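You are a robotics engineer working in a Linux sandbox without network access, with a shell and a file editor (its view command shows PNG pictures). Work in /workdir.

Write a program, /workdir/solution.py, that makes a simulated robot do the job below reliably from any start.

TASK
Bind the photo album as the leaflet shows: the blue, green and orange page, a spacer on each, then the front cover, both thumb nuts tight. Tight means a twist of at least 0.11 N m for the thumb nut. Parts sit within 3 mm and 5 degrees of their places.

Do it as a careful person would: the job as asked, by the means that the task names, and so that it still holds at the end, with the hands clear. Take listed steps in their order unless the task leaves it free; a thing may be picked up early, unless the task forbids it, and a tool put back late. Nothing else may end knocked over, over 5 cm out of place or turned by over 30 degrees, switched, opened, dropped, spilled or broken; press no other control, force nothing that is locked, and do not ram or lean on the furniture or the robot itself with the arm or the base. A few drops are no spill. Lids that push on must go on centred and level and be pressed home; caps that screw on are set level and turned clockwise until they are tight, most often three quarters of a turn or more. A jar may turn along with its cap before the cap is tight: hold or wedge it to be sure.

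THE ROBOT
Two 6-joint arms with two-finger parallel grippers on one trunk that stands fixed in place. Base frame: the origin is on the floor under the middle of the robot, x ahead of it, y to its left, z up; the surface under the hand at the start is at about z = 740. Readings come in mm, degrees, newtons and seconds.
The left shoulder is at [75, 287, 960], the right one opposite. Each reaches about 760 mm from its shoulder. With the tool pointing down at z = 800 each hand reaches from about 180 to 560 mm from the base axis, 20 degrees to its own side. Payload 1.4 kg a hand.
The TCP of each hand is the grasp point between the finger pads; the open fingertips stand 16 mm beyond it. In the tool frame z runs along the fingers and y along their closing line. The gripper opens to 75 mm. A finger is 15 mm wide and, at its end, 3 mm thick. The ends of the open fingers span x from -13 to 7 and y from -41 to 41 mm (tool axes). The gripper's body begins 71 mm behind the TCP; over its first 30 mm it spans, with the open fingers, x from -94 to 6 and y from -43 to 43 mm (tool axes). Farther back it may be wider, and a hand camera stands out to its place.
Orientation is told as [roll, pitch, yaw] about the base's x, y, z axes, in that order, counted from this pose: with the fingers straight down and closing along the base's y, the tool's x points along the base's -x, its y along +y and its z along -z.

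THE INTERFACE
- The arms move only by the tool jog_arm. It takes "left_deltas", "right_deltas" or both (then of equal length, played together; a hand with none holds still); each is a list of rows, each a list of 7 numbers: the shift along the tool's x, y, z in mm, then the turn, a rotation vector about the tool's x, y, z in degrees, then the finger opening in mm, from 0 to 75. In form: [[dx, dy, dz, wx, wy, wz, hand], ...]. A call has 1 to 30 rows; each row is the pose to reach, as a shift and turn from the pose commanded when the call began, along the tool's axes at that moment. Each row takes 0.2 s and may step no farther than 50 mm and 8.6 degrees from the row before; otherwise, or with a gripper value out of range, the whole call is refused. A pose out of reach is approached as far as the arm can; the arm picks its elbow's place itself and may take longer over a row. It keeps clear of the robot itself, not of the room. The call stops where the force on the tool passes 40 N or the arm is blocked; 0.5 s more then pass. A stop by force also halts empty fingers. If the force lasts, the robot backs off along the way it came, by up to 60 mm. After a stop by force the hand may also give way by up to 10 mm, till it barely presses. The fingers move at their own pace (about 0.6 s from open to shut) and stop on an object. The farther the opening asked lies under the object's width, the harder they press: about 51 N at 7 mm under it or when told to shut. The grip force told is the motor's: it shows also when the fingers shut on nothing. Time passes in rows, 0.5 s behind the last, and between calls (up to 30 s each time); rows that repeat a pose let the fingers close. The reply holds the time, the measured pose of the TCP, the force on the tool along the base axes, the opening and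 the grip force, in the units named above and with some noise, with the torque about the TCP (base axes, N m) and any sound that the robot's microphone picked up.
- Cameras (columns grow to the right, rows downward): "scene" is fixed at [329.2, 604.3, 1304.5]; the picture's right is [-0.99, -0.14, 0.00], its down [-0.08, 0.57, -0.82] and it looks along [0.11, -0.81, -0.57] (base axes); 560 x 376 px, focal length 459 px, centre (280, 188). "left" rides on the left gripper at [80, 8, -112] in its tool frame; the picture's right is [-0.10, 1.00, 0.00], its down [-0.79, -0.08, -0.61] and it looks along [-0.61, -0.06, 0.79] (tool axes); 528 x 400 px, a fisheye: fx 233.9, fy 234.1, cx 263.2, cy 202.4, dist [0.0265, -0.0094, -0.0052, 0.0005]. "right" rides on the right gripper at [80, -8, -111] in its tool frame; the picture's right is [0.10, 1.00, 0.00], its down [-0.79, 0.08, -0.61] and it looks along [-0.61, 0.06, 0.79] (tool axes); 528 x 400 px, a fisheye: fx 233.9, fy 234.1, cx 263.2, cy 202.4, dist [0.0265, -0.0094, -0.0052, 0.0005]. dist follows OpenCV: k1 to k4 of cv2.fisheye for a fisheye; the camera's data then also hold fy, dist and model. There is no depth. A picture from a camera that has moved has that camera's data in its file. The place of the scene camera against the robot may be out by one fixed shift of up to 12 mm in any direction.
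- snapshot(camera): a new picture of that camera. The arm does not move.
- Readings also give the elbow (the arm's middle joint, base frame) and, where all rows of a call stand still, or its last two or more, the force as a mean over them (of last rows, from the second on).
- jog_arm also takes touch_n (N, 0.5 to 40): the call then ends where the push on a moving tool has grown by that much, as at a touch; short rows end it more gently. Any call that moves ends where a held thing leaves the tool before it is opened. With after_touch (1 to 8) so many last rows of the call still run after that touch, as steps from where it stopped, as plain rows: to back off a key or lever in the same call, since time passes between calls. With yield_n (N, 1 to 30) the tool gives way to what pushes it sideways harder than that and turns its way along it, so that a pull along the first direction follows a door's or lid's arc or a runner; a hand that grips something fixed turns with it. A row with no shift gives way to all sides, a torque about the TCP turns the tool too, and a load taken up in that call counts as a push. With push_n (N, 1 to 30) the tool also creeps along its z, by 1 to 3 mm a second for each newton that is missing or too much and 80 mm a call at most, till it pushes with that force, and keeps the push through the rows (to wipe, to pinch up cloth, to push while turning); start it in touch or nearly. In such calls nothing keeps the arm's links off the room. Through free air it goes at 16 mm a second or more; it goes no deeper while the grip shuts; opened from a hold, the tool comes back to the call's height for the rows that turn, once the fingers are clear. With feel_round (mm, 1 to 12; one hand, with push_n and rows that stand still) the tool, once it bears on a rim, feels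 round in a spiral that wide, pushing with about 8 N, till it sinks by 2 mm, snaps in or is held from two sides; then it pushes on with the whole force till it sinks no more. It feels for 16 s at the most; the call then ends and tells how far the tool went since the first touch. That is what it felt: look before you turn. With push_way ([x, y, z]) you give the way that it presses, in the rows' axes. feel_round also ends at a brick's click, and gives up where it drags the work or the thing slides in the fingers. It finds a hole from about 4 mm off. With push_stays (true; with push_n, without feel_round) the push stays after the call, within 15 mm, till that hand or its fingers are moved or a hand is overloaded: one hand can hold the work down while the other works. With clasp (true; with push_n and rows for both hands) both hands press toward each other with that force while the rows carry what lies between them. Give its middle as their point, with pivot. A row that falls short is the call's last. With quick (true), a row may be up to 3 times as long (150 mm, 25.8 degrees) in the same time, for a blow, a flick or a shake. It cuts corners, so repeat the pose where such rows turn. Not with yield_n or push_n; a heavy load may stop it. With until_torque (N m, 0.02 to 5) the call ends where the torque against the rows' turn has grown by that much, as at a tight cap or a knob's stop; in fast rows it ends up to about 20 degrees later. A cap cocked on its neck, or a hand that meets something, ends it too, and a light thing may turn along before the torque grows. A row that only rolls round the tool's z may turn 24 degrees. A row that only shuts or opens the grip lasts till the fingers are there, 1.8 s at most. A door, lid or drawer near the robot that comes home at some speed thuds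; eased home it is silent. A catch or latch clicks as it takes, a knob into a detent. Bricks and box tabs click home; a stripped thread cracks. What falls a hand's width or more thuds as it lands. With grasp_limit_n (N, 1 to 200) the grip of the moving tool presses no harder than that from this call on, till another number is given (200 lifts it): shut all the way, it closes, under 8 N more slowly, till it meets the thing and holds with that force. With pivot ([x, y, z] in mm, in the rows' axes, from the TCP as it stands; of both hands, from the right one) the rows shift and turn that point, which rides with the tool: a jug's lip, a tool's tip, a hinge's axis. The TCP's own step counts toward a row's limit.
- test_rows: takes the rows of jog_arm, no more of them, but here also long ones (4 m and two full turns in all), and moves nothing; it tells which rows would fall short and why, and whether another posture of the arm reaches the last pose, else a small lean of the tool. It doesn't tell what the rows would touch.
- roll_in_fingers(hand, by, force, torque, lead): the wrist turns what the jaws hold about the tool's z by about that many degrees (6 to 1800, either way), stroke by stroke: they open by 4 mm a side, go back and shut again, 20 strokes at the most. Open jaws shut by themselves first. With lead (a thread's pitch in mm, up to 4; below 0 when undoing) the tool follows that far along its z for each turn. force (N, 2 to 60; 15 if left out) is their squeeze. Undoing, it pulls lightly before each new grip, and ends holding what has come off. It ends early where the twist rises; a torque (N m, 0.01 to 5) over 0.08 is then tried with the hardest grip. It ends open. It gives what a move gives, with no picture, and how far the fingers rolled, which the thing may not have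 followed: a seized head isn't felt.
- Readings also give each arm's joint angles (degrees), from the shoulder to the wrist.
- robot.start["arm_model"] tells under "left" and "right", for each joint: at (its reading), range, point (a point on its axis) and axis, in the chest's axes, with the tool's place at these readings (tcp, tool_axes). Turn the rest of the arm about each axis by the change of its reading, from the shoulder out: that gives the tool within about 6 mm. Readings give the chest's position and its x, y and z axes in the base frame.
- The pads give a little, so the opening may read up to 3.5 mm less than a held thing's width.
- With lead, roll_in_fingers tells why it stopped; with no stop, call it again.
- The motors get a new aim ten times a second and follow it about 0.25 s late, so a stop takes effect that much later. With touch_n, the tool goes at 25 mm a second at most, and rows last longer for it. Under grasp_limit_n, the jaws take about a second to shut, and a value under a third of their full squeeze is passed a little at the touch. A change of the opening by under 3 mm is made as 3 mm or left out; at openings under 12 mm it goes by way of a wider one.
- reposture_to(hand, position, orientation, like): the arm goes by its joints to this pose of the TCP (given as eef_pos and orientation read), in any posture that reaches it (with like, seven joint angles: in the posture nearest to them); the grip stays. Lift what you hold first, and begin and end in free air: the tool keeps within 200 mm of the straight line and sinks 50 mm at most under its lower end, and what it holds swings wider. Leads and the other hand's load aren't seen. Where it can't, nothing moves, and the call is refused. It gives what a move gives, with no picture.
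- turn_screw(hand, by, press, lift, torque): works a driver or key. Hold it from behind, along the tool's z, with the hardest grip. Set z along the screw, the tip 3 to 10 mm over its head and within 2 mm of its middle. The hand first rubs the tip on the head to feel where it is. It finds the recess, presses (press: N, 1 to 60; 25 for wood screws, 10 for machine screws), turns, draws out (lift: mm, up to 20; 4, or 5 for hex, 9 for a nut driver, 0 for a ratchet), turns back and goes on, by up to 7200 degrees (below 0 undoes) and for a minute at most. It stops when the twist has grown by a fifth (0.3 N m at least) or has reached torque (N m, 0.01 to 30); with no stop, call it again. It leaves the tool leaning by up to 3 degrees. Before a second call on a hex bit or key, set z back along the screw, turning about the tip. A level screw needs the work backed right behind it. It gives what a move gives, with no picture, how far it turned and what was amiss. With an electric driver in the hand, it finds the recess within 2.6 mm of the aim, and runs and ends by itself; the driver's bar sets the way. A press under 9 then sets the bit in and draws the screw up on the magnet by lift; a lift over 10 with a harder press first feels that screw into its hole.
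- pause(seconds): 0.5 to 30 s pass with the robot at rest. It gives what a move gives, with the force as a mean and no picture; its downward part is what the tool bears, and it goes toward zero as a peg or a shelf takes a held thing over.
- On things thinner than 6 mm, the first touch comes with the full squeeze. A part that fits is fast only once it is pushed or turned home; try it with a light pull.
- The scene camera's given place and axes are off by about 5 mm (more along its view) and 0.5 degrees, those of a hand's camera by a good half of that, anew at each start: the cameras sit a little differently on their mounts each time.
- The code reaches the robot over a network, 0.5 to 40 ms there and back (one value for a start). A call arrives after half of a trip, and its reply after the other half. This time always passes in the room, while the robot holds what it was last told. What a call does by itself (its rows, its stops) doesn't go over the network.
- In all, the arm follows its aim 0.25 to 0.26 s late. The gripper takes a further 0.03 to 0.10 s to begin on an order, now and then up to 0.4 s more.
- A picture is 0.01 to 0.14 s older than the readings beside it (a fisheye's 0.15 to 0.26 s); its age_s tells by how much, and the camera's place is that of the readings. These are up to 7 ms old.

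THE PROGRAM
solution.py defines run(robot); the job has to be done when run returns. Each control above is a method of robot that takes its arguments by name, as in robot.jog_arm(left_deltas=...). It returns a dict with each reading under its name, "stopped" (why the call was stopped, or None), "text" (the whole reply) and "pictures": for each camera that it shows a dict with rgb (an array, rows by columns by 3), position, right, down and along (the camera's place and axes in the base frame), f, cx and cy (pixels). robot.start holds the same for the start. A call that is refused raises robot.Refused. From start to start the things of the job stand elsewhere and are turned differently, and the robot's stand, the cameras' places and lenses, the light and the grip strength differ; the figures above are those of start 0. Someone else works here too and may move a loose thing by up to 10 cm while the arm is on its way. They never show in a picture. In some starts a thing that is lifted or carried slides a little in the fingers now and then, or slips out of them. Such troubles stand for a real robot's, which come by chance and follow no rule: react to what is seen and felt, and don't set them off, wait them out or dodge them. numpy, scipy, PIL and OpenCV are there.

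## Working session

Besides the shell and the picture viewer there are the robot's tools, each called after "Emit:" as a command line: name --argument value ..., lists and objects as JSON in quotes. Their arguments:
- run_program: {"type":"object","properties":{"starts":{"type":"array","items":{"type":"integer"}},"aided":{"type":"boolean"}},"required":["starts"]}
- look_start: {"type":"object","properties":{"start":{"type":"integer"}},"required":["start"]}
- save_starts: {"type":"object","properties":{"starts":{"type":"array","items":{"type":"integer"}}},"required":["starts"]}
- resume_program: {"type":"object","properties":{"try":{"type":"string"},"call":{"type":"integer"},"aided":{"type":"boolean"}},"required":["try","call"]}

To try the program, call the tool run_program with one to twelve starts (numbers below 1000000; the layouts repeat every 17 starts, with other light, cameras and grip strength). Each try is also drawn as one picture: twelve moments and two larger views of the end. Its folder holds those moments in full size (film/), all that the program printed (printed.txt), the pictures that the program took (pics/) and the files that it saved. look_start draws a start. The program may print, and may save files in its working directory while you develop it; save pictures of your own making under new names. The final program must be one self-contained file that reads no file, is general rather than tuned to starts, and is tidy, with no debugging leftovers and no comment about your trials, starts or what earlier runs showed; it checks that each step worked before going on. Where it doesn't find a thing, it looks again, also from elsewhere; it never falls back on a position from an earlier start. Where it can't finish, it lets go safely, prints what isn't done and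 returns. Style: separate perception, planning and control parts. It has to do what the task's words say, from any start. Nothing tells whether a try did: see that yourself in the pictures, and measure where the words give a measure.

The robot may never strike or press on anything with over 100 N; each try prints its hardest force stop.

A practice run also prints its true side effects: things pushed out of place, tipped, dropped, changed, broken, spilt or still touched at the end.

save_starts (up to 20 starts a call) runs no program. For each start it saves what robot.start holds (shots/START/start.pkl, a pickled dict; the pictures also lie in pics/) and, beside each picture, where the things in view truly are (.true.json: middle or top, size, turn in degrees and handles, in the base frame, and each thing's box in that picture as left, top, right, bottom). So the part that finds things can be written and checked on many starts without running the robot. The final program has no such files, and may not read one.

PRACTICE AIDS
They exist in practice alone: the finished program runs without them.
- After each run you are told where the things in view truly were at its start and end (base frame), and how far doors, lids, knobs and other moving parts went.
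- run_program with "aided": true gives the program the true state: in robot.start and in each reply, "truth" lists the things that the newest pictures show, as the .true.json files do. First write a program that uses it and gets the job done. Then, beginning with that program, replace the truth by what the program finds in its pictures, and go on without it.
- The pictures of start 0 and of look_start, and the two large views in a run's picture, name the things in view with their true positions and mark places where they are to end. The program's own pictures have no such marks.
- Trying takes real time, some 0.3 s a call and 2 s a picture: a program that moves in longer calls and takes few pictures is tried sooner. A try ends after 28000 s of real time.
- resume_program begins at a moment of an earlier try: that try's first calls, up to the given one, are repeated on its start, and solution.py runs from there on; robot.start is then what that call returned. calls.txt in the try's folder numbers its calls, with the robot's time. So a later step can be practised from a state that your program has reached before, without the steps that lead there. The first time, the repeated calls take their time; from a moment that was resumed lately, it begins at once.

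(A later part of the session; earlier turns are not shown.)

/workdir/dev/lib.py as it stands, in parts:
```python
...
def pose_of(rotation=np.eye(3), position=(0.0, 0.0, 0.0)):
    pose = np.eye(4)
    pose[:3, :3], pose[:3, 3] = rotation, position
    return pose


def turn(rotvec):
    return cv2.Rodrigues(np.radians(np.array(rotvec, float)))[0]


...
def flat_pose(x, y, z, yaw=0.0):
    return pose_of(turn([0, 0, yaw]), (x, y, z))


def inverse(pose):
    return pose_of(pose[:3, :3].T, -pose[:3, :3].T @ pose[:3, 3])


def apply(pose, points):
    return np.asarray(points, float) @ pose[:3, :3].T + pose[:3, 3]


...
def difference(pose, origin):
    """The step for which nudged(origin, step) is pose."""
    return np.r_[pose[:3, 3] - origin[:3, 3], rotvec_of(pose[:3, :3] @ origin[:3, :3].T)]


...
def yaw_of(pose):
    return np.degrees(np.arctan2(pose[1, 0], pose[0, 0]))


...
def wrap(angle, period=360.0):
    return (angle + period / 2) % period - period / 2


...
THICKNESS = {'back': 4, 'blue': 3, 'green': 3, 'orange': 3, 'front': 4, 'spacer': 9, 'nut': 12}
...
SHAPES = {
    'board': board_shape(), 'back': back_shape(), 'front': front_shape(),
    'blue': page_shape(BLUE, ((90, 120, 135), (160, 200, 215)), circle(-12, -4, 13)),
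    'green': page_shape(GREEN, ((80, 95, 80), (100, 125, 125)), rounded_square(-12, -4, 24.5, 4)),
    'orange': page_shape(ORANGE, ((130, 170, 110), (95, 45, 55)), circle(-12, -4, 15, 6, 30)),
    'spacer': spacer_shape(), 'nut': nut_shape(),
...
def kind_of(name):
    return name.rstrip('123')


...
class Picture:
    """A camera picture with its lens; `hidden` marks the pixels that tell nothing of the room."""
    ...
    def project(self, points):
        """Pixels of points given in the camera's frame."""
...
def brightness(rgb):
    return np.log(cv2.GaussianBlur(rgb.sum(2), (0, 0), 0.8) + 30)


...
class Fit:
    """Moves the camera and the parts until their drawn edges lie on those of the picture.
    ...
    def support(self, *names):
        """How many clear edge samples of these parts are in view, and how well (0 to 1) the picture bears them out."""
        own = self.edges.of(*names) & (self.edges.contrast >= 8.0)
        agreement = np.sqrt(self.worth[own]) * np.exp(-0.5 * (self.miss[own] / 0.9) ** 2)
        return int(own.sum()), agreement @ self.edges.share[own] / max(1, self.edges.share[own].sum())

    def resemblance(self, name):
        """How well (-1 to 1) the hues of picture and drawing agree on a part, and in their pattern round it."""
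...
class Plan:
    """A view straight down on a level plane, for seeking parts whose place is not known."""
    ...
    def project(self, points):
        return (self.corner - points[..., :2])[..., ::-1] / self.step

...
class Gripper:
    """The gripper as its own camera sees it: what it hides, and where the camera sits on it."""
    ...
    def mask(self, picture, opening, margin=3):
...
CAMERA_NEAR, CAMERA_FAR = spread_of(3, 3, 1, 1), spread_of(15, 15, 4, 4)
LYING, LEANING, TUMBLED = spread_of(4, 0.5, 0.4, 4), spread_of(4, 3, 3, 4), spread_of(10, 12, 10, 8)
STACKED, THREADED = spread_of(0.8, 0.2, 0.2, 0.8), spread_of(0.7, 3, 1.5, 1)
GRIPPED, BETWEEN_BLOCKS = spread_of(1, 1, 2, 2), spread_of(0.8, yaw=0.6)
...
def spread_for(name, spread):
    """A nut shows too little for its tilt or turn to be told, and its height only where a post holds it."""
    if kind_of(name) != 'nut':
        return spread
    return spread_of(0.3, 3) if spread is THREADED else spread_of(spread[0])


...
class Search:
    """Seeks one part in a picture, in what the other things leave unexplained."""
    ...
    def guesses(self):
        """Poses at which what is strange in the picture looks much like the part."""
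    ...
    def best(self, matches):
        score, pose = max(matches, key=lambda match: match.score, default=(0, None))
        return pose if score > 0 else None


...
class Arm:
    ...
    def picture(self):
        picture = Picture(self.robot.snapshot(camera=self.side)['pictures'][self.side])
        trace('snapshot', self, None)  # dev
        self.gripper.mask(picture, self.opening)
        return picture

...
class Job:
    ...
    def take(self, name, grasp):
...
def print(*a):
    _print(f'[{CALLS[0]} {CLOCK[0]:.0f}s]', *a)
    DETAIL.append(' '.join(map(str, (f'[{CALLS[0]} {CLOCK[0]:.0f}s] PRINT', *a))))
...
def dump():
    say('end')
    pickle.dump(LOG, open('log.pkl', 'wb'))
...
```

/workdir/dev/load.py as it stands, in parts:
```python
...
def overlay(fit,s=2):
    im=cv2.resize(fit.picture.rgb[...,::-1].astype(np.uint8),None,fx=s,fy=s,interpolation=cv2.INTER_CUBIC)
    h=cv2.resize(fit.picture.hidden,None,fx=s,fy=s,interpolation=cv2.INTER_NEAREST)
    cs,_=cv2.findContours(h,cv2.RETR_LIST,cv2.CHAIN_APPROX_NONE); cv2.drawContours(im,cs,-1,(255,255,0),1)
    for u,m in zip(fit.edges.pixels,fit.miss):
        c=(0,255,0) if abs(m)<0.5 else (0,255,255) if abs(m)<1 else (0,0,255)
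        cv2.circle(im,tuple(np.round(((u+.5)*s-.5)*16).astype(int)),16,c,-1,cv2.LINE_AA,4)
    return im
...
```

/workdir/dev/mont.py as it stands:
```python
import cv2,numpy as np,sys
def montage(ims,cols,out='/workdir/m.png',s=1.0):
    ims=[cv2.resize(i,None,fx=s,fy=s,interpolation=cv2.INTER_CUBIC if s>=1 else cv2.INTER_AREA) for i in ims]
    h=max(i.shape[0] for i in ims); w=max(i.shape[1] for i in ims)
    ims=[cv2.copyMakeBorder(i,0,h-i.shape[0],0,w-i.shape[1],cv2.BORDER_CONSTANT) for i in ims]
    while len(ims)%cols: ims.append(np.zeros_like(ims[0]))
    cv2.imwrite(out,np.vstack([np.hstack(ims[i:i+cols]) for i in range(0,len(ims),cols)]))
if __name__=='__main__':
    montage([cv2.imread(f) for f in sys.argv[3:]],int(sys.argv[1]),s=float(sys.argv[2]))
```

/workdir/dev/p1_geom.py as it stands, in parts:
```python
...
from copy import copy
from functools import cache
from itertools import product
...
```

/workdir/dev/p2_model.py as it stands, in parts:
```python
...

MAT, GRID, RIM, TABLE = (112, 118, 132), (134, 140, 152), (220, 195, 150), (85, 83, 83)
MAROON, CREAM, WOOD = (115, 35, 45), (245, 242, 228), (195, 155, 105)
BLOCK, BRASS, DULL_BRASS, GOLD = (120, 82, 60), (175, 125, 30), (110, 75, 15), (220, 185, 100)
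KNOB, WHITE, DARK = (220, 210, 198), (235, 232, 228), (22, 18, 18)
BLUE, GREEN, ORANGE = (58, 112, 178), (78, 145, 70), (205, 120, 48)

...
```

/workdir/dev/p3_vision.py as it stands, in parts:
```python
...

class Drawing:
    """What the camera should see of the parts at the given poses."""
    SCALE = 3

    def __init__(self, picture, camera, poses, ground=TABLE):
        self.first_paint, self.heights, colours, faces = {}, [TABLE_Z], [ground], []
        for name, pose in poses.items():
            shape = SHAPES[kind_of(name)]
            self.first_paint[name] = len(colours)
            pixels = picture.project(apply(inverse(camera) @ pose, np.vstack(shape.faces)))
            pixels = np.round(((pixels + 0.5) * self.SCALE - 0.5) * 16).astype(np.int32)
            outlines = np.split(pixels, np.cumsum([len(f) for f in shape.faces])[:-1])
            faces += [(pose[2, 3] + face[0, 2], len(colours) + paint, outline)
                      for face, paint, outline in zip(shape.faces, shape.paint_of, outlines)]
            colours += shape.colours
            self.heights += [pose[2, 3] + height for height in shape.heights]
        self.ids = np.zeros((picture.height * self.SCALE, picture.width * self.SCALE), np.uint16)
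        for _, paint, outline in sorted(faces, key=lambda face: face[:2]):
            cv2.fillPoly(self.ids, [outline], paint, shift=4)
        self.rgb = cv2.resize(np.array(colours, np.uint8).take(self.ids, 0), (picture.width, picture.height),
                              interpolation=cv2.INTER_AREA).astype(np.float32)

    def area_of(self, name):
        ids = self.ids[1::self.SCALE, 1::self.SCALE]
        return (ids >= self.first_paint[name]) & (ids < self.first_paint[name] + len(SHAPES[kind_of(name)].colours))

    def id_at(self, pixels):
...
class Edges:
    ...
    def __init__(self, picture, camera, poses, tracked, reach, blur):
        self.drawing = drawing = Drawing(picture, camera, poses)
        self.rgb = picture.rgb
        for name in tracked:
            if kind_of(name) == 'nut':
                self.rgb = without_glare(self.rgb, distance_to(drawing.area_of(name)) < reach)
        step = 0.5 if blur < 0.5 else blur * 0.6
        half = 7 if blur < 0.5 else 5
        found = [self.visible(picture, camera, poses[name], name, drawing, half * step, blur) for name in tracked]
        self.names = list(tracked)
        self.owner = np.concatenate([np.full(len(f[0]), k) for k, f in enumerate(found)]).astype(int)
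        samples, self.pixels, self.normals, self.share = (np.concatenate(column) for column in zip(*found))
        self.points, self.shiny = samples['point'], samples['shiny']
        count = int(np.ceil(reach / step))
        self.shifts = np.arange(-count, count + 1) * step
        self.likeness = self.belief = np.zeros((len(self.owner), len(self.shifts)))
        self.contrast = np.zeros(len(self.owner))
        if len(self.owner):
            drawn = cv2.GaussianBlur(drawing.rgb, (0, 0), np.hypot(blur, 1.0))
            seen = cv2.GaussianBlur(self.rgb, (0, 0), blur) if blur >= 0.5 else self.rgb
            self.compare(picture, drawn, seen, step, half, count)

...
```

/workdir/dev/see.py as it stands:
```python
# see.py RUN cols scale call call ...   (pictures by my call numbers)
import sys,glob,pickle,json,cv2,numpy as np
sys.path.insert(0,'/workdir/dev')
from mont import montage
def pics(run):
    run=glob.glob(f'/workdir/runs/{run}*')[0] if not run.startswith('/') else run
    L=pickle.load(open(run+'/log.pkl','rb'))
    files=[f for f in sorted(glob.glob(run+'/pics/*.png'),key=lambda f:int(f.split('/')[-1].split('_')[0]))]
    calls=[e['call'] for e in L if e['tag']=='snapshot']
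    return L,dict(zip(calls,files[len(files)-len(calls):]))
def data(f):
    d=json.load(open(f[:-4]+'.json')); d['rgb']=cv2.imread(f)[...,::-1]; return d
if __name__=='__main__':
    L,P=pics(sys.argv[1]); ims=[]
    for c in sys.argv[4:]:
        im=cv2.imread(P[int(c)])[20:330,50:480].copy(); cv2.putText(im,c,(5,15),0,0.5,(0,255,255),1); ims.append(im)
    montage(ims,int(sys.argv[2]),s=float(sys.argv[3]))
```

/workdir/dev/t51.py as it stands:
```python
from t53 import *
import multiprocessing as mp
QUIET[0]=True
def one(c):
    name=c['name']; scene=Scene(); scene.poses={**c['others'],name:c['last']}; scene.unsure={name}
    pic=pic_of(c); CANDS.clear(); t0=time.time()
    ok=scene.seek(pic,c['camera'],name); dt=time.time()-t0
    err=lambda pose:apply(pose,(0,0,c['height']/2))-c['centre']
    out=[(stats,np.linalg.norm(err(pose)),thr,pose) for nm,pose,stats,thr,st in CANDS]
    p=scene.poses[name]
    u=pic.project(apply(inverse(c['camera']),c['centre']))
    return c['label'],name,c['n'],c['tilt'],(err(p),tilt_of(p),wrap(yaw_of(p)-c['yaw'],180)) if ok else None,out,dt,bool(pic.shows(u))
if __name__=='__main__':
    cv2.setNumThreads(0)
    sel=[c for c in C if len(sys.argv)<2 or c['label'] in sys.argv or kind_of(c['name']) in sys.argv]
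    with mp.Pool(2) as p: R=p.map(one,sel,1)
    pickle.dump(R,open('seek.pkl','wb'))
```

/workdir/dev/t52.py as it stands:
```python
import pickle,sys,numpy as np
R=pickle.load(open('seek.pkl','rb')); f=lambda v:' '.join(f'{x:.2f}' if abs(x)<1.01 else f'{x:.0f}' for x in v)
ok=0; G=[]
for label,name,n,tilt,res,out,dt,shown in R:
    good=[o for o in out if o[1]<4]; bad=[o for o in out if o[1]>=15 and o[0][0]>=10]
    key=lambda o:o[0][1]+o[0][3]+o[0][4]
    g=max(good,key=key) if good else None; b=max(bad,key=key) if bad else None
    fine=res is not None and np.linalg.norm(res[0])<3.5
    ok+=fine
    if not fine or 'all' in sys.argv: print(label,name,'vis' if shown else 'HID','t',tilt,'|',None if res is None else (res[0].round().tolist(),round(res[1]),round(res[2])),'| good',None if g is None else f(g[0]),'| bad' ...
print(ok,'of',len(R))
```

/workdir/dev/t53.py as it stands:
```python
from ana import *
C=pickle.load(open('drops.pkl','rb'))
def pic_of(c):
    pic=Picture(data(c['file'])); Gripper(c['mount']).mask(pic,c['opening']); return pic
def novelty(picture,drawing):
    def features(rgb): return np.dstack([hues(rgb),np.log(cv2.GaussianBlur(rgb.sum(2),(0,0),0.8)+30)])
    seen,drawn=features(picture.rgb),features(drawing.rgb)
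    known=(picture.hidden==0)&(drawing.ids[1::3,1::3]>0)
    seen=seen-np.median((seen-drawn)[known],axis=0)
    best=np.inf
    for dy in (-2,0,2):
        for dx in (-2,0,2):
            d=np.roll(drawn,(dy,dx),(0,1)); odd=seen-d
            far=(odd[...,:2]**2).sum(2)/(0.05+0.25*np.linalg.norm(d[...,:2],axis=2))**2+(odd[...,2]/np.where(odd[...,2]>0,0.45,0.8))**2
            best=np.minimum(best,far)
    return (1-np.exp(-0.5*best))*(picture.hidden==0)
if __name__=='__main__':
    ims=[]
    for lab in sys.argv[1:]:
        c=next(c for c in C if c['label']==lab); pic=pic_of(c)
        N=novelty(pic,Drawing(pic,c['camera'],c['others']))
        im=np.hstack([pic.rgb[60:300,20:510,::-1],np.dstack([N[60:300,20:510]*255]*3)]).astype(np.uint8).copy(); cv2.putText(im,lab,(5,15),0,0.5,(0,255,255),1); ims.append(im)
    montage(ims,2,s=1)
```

View /workdir/m.png

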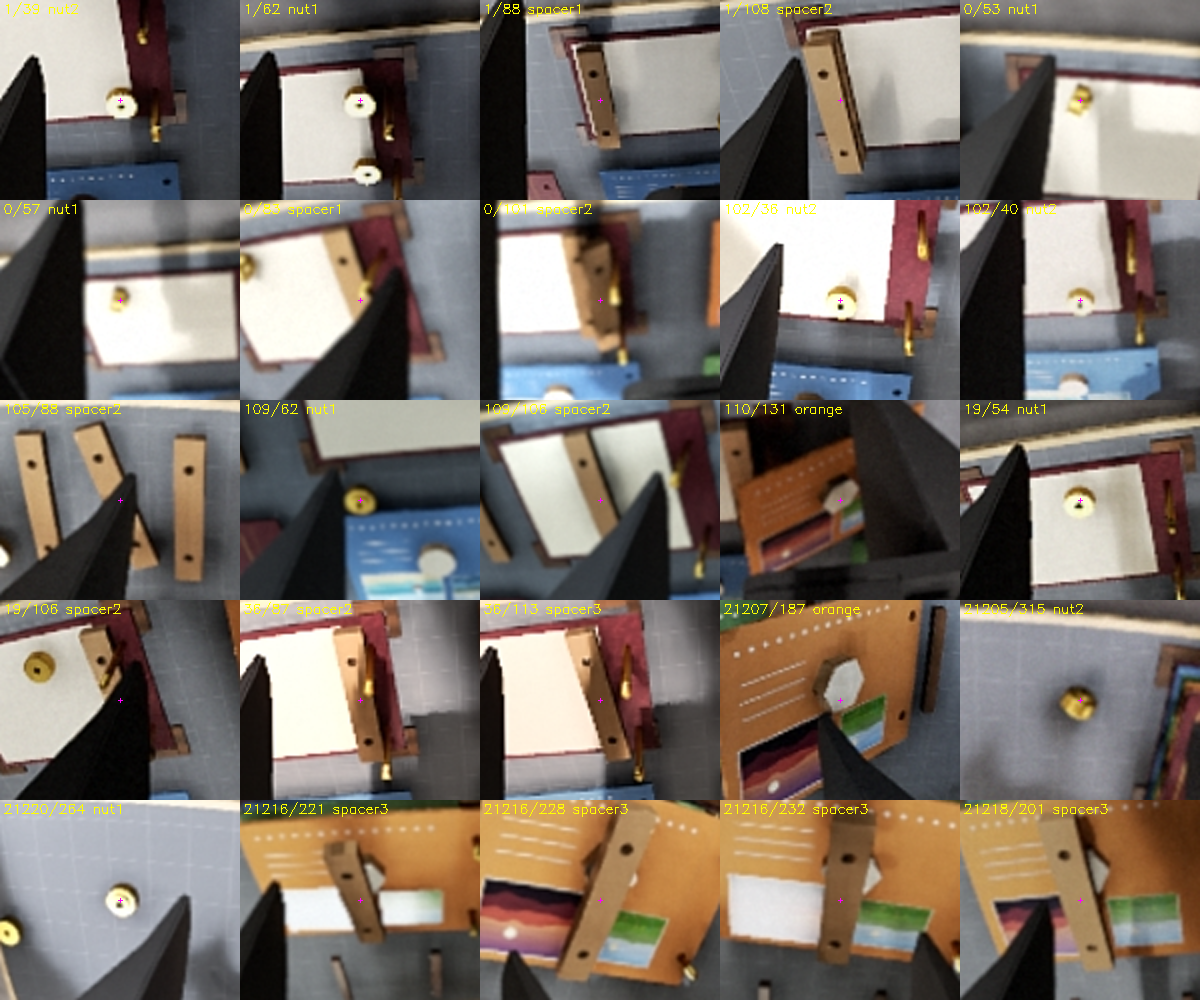

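```bash
cd /workdir/dev; export OMP_NUM_THREADS=1 OPENBLAS_NUM_THREADS=1; python - <<'E'
from load import *
C=pickle.load(open('drops.pkl','rb')); keep=[]
for c in C:
    o=c['others']; back=o.get('back'); 
    bare=back is not None and ('blue' not in o or np.linalg.norm((o['blue']-back)[:2,3])>20)
    on=back is not None and np.all(np.abs(apply(inverse(back),c['centre'])[:2])<(62,82))
    if not (bare and on and kind_of(c['name']) in ('nut','spacer')): keep.append(c)
pickle.dump(keep,open('drops.pkl','wb')); print(len(keep))
R={r[0]:r for r in pickle.load(open('seek_base.pkl','rb'))}
pickle.dump([R[c['label']] for c in keep],open('seek_base.pkl','wb'))
E
cp seek_base.pkl seek.pkl; python t52.py | cut -c1-150
cat > t68.py <<'E'
# support benchmark: redo logged looks from their starting poses
from ana import *
import multiprocessing as mp, collections
def one(run):
    L,P=pics(run); R=[]
    looks=[e for e in L if e['tag']=='look' and e['room'][1]>0.45 and e['needed'] and all(e['stats'][n][1]>0.3 for n in e['needed'])]
    for e in looks[::9]:
        pic=Picture(data(P[e['call']])); Gripper(e['mount']).mask(pic,e['opening'])
        poses={k:v for k,v in e['before'].items() if k!='camera'}
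        spread={'camera':CAMERA_NEAR,**{n:spread_for(n,GRIPPED if n==e['held'] else BETWEEN_BLOCKS if n=='back' else LYING if poses[n][2,3]<757 else THREADED) for n in e['stats']}}
        f=Fit(pic,e['before']['camera'],poses,spread,Fit.COARSE,held=e['held'])
        R.append(('room',f.support(*[n for n in poses if n!=e['held']])[1],0,0,np.linalg.norm((f.camera-e['camera'])[:3,3])))
        for n in e['stats']: R.append((kind_of(n),f.support(n)[1],*f.resemblance(n),np.linalg.norm((f.poses[n]-e['poses'][n])[:2,3])))
    return R
if __name__=='__main__':
    cv2.setNumThreads(0); G=collections.defaultdict(list)
    for r in mp.Pool(2).map(one,sorted(glob.glob('/workdir/runs/022_*')+glob.glob('/workdir/runs/015_*'))):
        for k,*v in r: G[k].append(v)
    for k,v in sorted(G.items()): v=np.array(v); print(k.ljust(7),len(v),'support',np.percentile(v[:,0],(1,10,50)),'hue',np.percentile(v[:,1],(1,10,50)),'pattern',np.percentile(v[:,2],(1,10,50)),'off',np.percentile(v[:,3],(50,90,100)))
E
time python t68.py
```

```text
[0 0s] 144
105/88 spacer2 HID t 0 | ([5.0, 44.0, 1.0], 0, -17) | good None | bad ('100 0.76 0.94 0.93 0.98', 45) 9s
109/62 nut1 vis t 180 | ([-4.0, 1.0, 0.0], 0, 27) | good 35 0.67 0.97 0.91 0.97 | bad ('31 0.55 0.96 0.89 0.89', 50) 4s
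109/65 nut1 vis t 180 | ([-5.0, 1.0, 0.0], 0, 27) | good None | bad ('49 0.50 0.92 0.90 0.85', 58) 4s
109/68 nut1 vis t 180 | ([-3.0, 2.0, 0.0], 0, 27) | good None | bad ('38 0.52 0.92 0.88 0.94', 128) 4s
110/131 orange vis t 25 | None | good None | bad ('62 0.18 0.97 0.67 0.89', 19) 9s
2/51 nut1 HID t 180 | None | good 9 0.59 0.96 0.79 0.89 | bad ('11 0.70 0.95 0.64 0.92', 182) 4s
21207/187 orange vis t 33 | ([-1.0, -6.0, 6.0], 31, 1) | good None | bad ('213 0.34 0.96 0.75 0.77', 19) 9s
21216/209 spacer3 vis t 0 | ([55.0, -10.0, -42.0], 1, -1) | good 71 0.49 0.95 0.72 0.45 | bad ('26 0.69 0.95 0.78 0.73', 70) 7s
21216/221 spacer3 vis t 13 | None | good 104 0.17 0.94 0.60 0.37 | bad ('51 0.52 0.90 0.71 0.87', 201) 7s
21216/223 spacer3 vis t 13 | None | good None | bad ('106 0.47 0.88 0.64 0.80', 215) 7s
21216/225 spacer3 vis t 13 | None | good 61 0.15 0.95 0.47 0.47 | bad ('106 0.45 0.87 0.58 0.84', 201) 7s
21216/228 spacer3 vis t 13 | None | good None | bad ('11 0.38 0.94 0.84 0.27', 71) 7s
21216/230 spacer3 vis t 13 | None | good None | bad ('23 0.82 0.90 0.94 0.30', 75) 7s
21216/232 spacer3 vis t 13 | None | good None | bad ('48 0.43 0.90 0.77 0.72', 156) 7s
21216/234 spacer3 vis t 13 | None | good None | bad ('71 0.44 0.96 0.81 0.39', 52) 8s
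129 of 144
[0 0s] back    32 support [0.   0.43 0.59] hue [-0.16  0.47  0.91] pattern [0.45 0.78 0.85] off [0.04 0.11 0.17]
[0 0s] blue    40 support [0.58 0.6  0.66] hue [0.92 0.92 0.95] pattern [0.87 0.89 0.92] off [0.   0.17 0.3 ]
[0 0s] front   28 support [0.57 0.59 0.71] hue [0.96 0.97 0.97] pattern [0.87 0.89 0.91] off [0.04 0.09 0.37]
[0 0s] green   24 support [0.59 0.61 0.64] hue [0.83 0.89 0.93] pattern [0.86 0.89 0.93] off [0.03 0.16 0.26]
[0 0s] nut     41 support [0.29 0.61 0.73] hue [0.91 0.96 0.98] pattern [0.66 0.78 0.89] off [0.02 0.23 3.17]
[0 0s] orange  24 support [0.39 0.62 0.67] hue [0.95 0.96 0.97] pattern [0.79 0.86 0.9 ] off [0.04 0.3  3.72]
[0 0s] room    241 support [0.47 0.55 0.61] hue [0. 0. 0.] pattern [0. 0. 0.] off [0.13 0.62 2.29]
[0 0s] spacer  84 support [0.43 0.55 0.71] hue [0.93 0.94 0.95] pattern [0.78 0.87 0.92] off [0.21 0.69 3.  ]
real	0m44.145s
user	1m21.210s
sys	0m0.359s
```

```bash
cd /workdir/dev; export OMP_NUM_THREADS=1 OPENBLAS_NUM_THREADS=1; cat /tmp/e1.py | head -12; cat > ed.py <<'E'
def sub(f,old,new):
    s=open('/workdir/dev/'+f).read()
    assert s.count(old)==1,(f,s.count(old),old)
    open('/workdir/dev/'+f,'w').write(s.replace(old,new))
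E
python - <<'E'
from ed import sub
sub('p2_model.py','''MAT, GRID, RIM, TABLE = (112, 118, 132), (134, 140, 152), (220, 195, 150), (85, 83, 83)
MAROON, CREAM, WOOD = (115, 35, 45), (245, 242, 228), (195, 155, 105)
BLOCK, BRASS, DULL_BRASS, GOLD = (120, 82, 60), (175, 125, 30), (110, 75, 15), (220, 185, 100)
KNOB, WHITE, DARK = (220, 210, 198), (235, 232, 228), (22, 18, 18)
BLUE, GREEN, ORANGE = (58, 112, 178), (78, 145, 70), (205, 120, 48)''','''MAT, GRID, RIM, TABLE = (114, 118, 123), (136, 140, 144), (220, 205, 172), (96, 92, 87)
MAROON, CREAM, WOOD = (96, 42, 47), (225, 222, 210), (172, 136, 95)
BLOCK, BRASS, DULL_BRASS, GOLD = (92, 63, 46), (160, 125, 45), (80, 52, 12), (220, 185, 100)
KNOB, WHITE, DARK = (215, 212, 200), (235, 232, 228), (22, 18, 18)
BLUE, GREEN, ORANGE = (72, 106, 150), (88, 130, 78), (202, 143, 76)''')
E
python t68.py; python bench.py | tail -1; python t51.py $(python -c "
import pickle; print(*[c['label'] for c in pickle.load(open('drops.pkl','rb')) if c['label'][:5] in ('21216','21218','21207')])"); python t52.py | cut -c1-150
```

```text
import re
def sub(f,a,b,n=1):
    s=open(f).read(); assert s.count(a)==n,(f,a,s.count(a)); open(f,'w').write(s.replace(a,b))
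# A
sub('p3_world.py',"""    if count < proof.count or hue < 0.4:
        return False""","""    if count < proof.count or (hue < 0.4 and name != 'back'):
        return False""")
sub('p7_job.py',"needed += [] if scene.stacked else ['back']","needed += ['back'] if scene.held and not scene.stacked else []")
# B
sub('p6_arm.py',"-1.2, 1.2)","-3.0, 3.0)")
# C
sub('p4_kin.py','''    def solve(self, target, joints):''','''    def clearance(self, joints):
[0 0s] back    32 support [0.   0.42 0.6 ] hue [-0.21  0.44  0.9 ] pattern [0.55 0.81 0.87] off [0.06 0.17 0.26]
[0 0s] blue    40 support [0.61 0.63 0.69] hue [0.9  0.91 0.93] pattern [0.87 0.88 0.91] off [0.05 0.16 0.31]
[0 0s] front   28 support [0.6  0.61 0.73] hue [0.96 0.96 0.97] pattern [0.87 0.89 0.91] off [0.07 0.23 0.82]
[0 0s] green   24 support [0.62 0.64 0.69] hue [0.85 0.87 0.92] pattern [0.86 0.89 0.93] off [0.06 0.2  0.23]
[0 0s] nut     41 support [0.29 0.6  0.76] hue [0.91 0.96 0.97] pattern [0.65 0.82 0.9 ] off [0.04 0.16 3.18]
[0 0s] orange  24 support [0.44 0.66 0.74] hue [0.95 0.96 0.97] pattern [0.75 0.84 0.88] off [0.08 0.44 6.76]
[0 0s] room    241 support [0.49 0.57 0.65] hue [0. 0. 0.] pattern [0. 0. 0.] off [0.24 0.62 4.53]
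[0 0s] spacer  84 support [0.18 0.54 0.72] hue [0.93 0.94 0.95] pattern [0.79 0.88 0.93] off [0.21 0.63 3.08]
[0 0s] now            pages [-0.01  0.09  0.38] [0.26 0.39 0.45] front [0.19 0.25 0.43] [0.34 0.53 0.55] spacer [ 0.12 -0.11 -0.22] [0.41 0.36 0.43] nut [0.13 0.22 0.64] [0.52 0.4  0.55] room 0.686
21207/187 orange vis t 33 | ([-2.0, -6.0, 7.0], 31, 1) | good 218 0.47 0.96 0.82 0.84 | bad ('211 0.37 0.96 0.75 0.78', 19) 11s
21216/209 spacer3 vis t 0 | ([55.0, -10.0, -42.0], 1, -1) | good 75 0.31 0.95 0.56 0.44 | bad ('26 0.69 0.94 0.79 0.75', 70) 9s
21216/221 spacer3 vis t 13 | None | good 80 0.21 0.94 0.54 0.44 | bad ('42 0.45 0.96 0.81 0.15', 71) 9s
21216/223 spacer3 vis t 13 | None | good 47 0.17 0.95 0.29 0.47 | bad ('65 0.48 0.90 0.69 0.71', 222) 9s
21216/225 spacer3 vis t 13 | None | good 60 0.19 0.95 0.32 0.57 | bad ('38 0.13 0.93 0.51 0.64', 47) 9s
21216/228 spacer3 vis t 13 | None | good None | bad ('85 0.23 0.94 0.50 0.60', 25) 9s
21216/230 spacer3 vis t 13 | None | good 54 0.34 0.95 0.60 0.43 | bad ('23 0.52 0.96 0.89 0.13', 72) 9s
21216/232 spacer3 vis t 13 | ([102.0, -173.0, -28.0], 0, 87) | good 61 0.27 0.95 0.64 0.42 | bad ('36 0.47 0.92 0.68 0.55', 206) 8s
21216/234 spacer3 vis t 13 | None | good 52 0.29 0.95 0.59 0.43 | bad ('24 0.48 0.96 0.89 0.14', 72) 8s
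8 of 17
```

```bash
cd /workdir/dev; export OMP_NUM_THREADS=1 OPENBLAS_NUM_THREADS=1; python - <<'E'
from ed import sub
sub('p3_vision.py','''        self.rgb = cv2.resize(np.array(colours, np.uint8).take(self.ids, 0), (picture.width, picture.height),
                              interpolation=cv2.INTER_AREA).astype(np.float32)

    def area_of(self, name):
        ids = self.ids[1::self.SCALE, 1::self.SCALE]
        return (ids >= self.first_paint[name]) & (ids < self.first_paint[name] + len(SHAPES[kind_of(name)].colours))
''','''        self.colours = np.array(colours, np.float32)

    @cached_property
    def rgb(self):
        return cv2.resize(self.colours.take(self.ids, 0), None, fx=1 / self.SCALE, fy=1 / self.SCALE,
                          interpolation=cv2.INTER_AREA)

    def paints_of(self, name):
        return slice(self.first_paint[name], self.first_paint[name] + len(SHAPES[kind_of(name)].colours))

    def area_of(self, name):
        ids, paints = self.ids[1::self.SCALE, 1::self.SCALE], self.paints_of(name)
        return (ids >= paints.start) & (ids < paints.stop)

    def lit_like(self, picture):
        """Makes each part as bright as the picture is where it lies."""
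        ids, shown = self.ids[1::self.SCALE, 1::self.SCALE], picture.hidden == 0
        ratio = (picture.rgb.sum(2) + 30) / (self.colours.sum(1) + 30)[ids]
        for name in self.first_paint:
            self.colours[self.paints_of(name)] *= np.median(np.r_[ratio[self.area_of(name) & shown], 1]).clip(LO, HI)
        return self
''')
sub('p3_vision.py','self.drawing = drawing = Drawing(picture, camera, poses)','self.drawing = drawing = Drawing(picture, camera, poses).lit_like(picture)')
sub('p3_vision.py','class Drawing:','LO, HI = 0.5, 1.6\nclass Drawing:')
sub('p1_geom.py','from functools import cache','from functools import cache, cached_property')
E
time python t68.py; python bench.py | tail -1; python t51.py $(python -c "
import pickle; print(*[c['label'] for c in pickle.load(open('drops.pkl','rb')) if c['label'][:5] in ('21216','21218','21207')])"); python t52.py | cut -c1-150
```

```text
[0 0s] back    32 support [0.   0.36 0.57] hue [-0.14  0.47  0.9 ] pattern [0.58 0.83 0.89] off [0.08 0.27 0.31]
[0 0s] blue    40 support [0.61 0.64 0.72] hue [0.9  0.91 0.93] pattern [0.87 0.89 0.91] off [0.1  0.27 1.41]
[0 0s] front   28 support [0.6  0.63 0.72] hue [0.96 0.96 0.97] pattern [0.87 0.89 0.91] off [0.08 0.34 1.42]
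[0 0s] green   24 support [0.61 0.64 0.7 ] hue [0.85 0.87 0.92] pattern [0.87 0.89 0.93] off [0.08 0.23 0.28]
[0 0s] nut     41 support [0.27 0.62 0.78] hue [0.91 0.96 0.97] pattern [0.65 0.83 0.9 ] off [0.03 0.2  3.18]
[0 0s] orange  24 support [0.61 0.69 0.73] hue [0.95 0.96 0.97] pattern [0.79 0.84 0.88] off [0.1  0.28 0.37]
[0 0s] room    241 support [0.52 0.58 0.65] hue [0. 0. 0.] pattern [0. 0. 0.] off [0.3  0.87 1.93]
[0 0s] spacer  84 support [0.3  0.43 0.66] hue [0.93 0.94 0.95] pattern [0.79 0.88 0.93] off [0.23 0.72 3.01]
[0 0s] now            pages [-0.06  0.12  0.42] [0.26 0.4  0.44] front [0.18 0.14 0.38] [0.25 0.34 0.39] spacer [ 0.05 -0.11 -0.17] [0.42 0.35 0.43] nut [0.09 0.2  0.7 ] [0.53 0.4  0.58] room 0.691
21207/187 orange vis t 33 | ([-1.0, -5.0, 6.0], 31, 1) | good None | bad ('210 0.42 0.96 0.76 0.79', 18) 11s
21216/209 spacer3 vis t 0 | ([55.0, -10.0, -42.0], 1, -1) | good 68 0.50 0.95 0.65 0.46 | bad ('26 0.69 0.94 0.78 0.74', 70) 9s
21216/221 spacer3 vis t 13 | None | good 98 0.20 0.94 0.57 0.37 | bad ('43 0.38 0.96 0.80 0.15', 71) 9s
21216/223 spacer3 vis t 13 | None | good 52 0.16 0.95 0.26 0.51 | bad ('105 0.50 0.90 0.67 0.66', 216) 9s
21216/225 spacer3 vis t 13 | None | good 48 0.14 0.95 0.42 0.51 | bad ('37 0.11 0.94 0.51 0.64', 46) 10s
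21216/228 spacer3 vis t 13 | None | good None | bad ('75 0.21 0.93 0.57 0.49', 20) 10s
21216/230 spacer3 vis t 13 | None | good 97 0.37 0.95 0.68 0.35 | bad ('23 0.49 0.96 0.89 0.13', 72) 10s
21216/232 spacer3 vis t 13 | None | good 67 0.19 0.95 0.66 0.39 | bad ('54 0.38 0.90 0.70 0.53', 236) 10s
21216/234 spacer3 vis t 13 | None | good 68 0.37 0.95 0.57 0.47 | bad ('31 0.38 0.96 0.88 0.14', 72) 10s
8 of 17
real	0m53.875s
user	1m37.263s
sys	0m1.423s
```

```bash
cd /workdir/dev; export OMP_NUM_THREADS=1 OPENBLAS_NUM_THREADS=1; cat > t69.py <<'E'
from t53 import *
ims=[]
for lab in sys.argv[1:]:
    c=next(c for c in C if c['label']==lab); pic=pic_of(c); name=c['name']; best=None
    for s in (1,-1):
        p=pose_of(turn([0,0,c['yaw']])@turn([0,s*c['tilt'],0]),c['centre'])@flat_pose(0,0,-c['height']/2)
        f=Fit(pic,c['camera'],{**c['others'],name:p},{name:LEANING},Fit.MEDIUM,[name])
        if best is None or f.support(name)[1]>best.support(name)[1]: best,bp=f,p
    f=best; print(lab,f.support(name),np.array(f.resemblance(name)),difference(f.poses[name],bp))
    u=pic.project(apply(inverse(c['camera']),c['centre'])); x,y=np.round(u).astype(int)
    a=overlay(f,3)[max(0,3*(y-55)):3*(y+55),3*(x-50):3*(x+50)]
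    d=cv2.resize(f.edges.drawing.rgb[max(0,y-55):y+55,x-50:x+50,::-1].clip(0,255).astype(np.uint8),None,fx=3,fy=3)
    ims+=[a,d]
montage(ims,4,s=1)
E
python t69.py 21216/209 21216/221 21216/228 21216/230 21216/232 21216/234
```

```text
[0 0s] 21216/209 (68, np.float64(0.571773820602407)) [0.95 0.68] [-0.56  0.07 -0.61 -0.01  0.8  -0.64]
[0 0s] 21216/221 (69, np.float64(0.5204926032215076)) [0.95 0.58] [-0.64 -0.9  -0.28  0.2   0.09  0.2 ]
[0 0s] 21216/228 (97, np.float64(0.5842919556702216)) [0.95 0.75] [-0.2   0.28 -0.04  0.01 -0.    0.22]
[0 0s] 21216/230 (97, np.float64(0.5398946472634121)) [0.95 0.63] [-0.01  0.24 -0.38  0.03  0.17 -0.04]
[0 0s] 21216/232 (93, np.float64(0.5442440977393768)) [0.95 0.66] [-0.24  0.23 -0.33  0.03  0.28  0.16]
[0 0s] 21216/234 (101, np.float64(0.5272815862373125)) [0.95 0.64] [ 0.14  0.32 -0.45 -0.09  0.4  -0.37]
```

View /workdir/m.png

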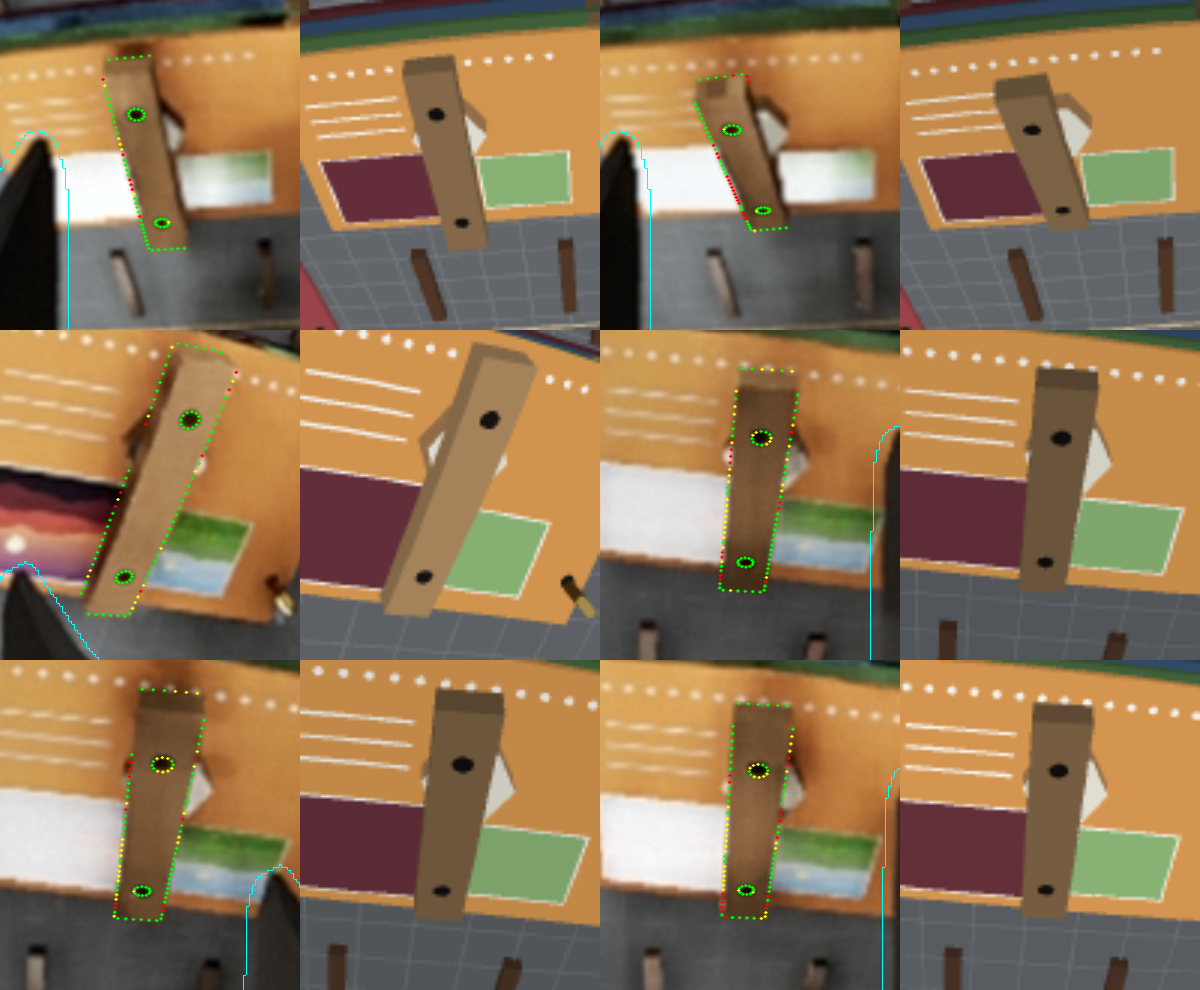

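```bash
cd /workdir/dev; export OMP_NUM_THREADS=1 OPENBLAS_NUM_THREADS=1; cat > t70.py <<'E'
from t53 import *
import lib, multiprocessing as mp
def edge_features(rgb,c=0.004,w=2.0):
    level=np.log(cv2.GaussianBlur(rgb,(0,0),0.8)+20)
    gy,gx=np.gradient(level,axis=(0,1))
    xx,yy,xy=(gx*gx).sum(2),(gy*gy).sum(2),(gx*gy).sum(2)
    b=brightness(rgb); spot=np.maximum(0,cv2.morphologyEx(b,cv2.MORPH_BLACKHAT,np.ones((5,5)))-0.1)
    return np.dstack([(xx-yy)/(xx+yy+c),2*xy/(xx+yy+c),w*np.minimum(spot,0.5)]).astype(np.float32)
def one(c):
    pic=pic_of(c); s=Search(pic,c['camera'],c['others'],c['name']); out=[]
    def rank(G):
        for k,g in enumerate(G):
            top=apply(g,(0,0,THICKNESS[s.kind])); u=pic.project(apply(inverse(c['camera']),[top,c['centre']+(0,0,c['height']/2)]))
            if np.linalg.norm(u[0]-u[1])<7 and abs(wrap(yaw_of(g)-c['yaw'],180))<16: return k
        return -1
    plain=Plan.features; out.append(rank(s.guesses())); s.bare=pic
    for cc,w in ((0.004,0),(0.004,3),(0.02,0),(0.02,3)):
        Plan.features=staticmethod(lambda rgb:edge_features(rgb,cc,w)); out.append(rank(s.guesses()))
    Plan.features=staticmethod(plain)
    return c['label'],out
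if __name__=='__main__':
    cv2.setNumThreads(0)
    R=mp.Pool(2).map(one,[c for c in C if kind_of(c['name'])=='spacer'],1)
    for r in R: print(*r)
E
time python t70.py | cut -c8- | paste - - -
```

```text
1/130 [0, 0, 0, 0, 0]	1/133 [0, 0, 0, 0, 0]	1/136 [0, 0, 0, 0, 0]
0/120 [0, 0, 0, 0, 0]	0/123 [0, 0, 0, 0, 0]	0/126 [0, 0, 0, 0, 0]
102/87 [0, 0, 0, 0, 0]	102/90 [0, 0, 0, 0, 0]	102/93 [0, 2, 2, 3, 2]
105/82 [1, 2, 2, 2, 2]	105/85 [0, 2, 2, 2, 2]	105/88 [-1, -1, -1, -1, 9]
109/81 [0, 0, 0, 0, 0]	109/84 [0, 0, 0, 0, 0]	109/87 [0, 2, 2, 2, 1]
109/120 [0, 0, 0, 0, 0]	109/123 [0, 0, 0, 0, 0]	109/126 [3, -1, -1, 5, 4]
19/76 [0, 0, 0, 0, 0]	19/79 [0, 0, 0, 0, 0]	19/83 [0, 2, 7, 3, 7]
19102/62 [0, 0, 0, 0, 0]	19105/61 [0, 1, 0, 0, 0]	19170/140 [0, 1, 0, 2, 1]
19174/194 [8, 0, 0, 0, 0]	19176/131 [0, 2, 1, 2, 1]	19176/200 [2, 0, 0, 0, 0]
19177/93 [0, 1, 0, 0, 0]	21204/63 [0, 0, 0, 0, 0]	21205/65 [0, 0, 0, 0, 0]
21206/77 [0, 0, 0, 0, 0]	21207/89 [0, 2, 3, 3, 5]	21211/74 [0, 1, 1, 1, 1]
21211/83 [0, -1, -1, 8, -1]	21212/172 [0, 0, 0, 0, 0]	21216/129 [0, 0, 0, 0, 0]
21216/209 [0, 0, 0, 0, 0]	21216/221 [0, 7, 7, 1, 9]	21216/223 [3, 0, 0, 0, 2]
21216/225 [0, 1, 2, 0, 9]	21216/228 [-1, -1, 6, -1, -1]	21216/230 [0, 0, 0, 0, 0]
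21216/232 [4, 0, 0, 0, 0]	21216/234 [0, 0, 0, 0, 0]	21218/201 [0, 0, 4, 7, -1]
21220/96 [0, 0, 0, 0, 0]		
real	8m26.872s
user	16m45.130s
sys	0m0.520s
```

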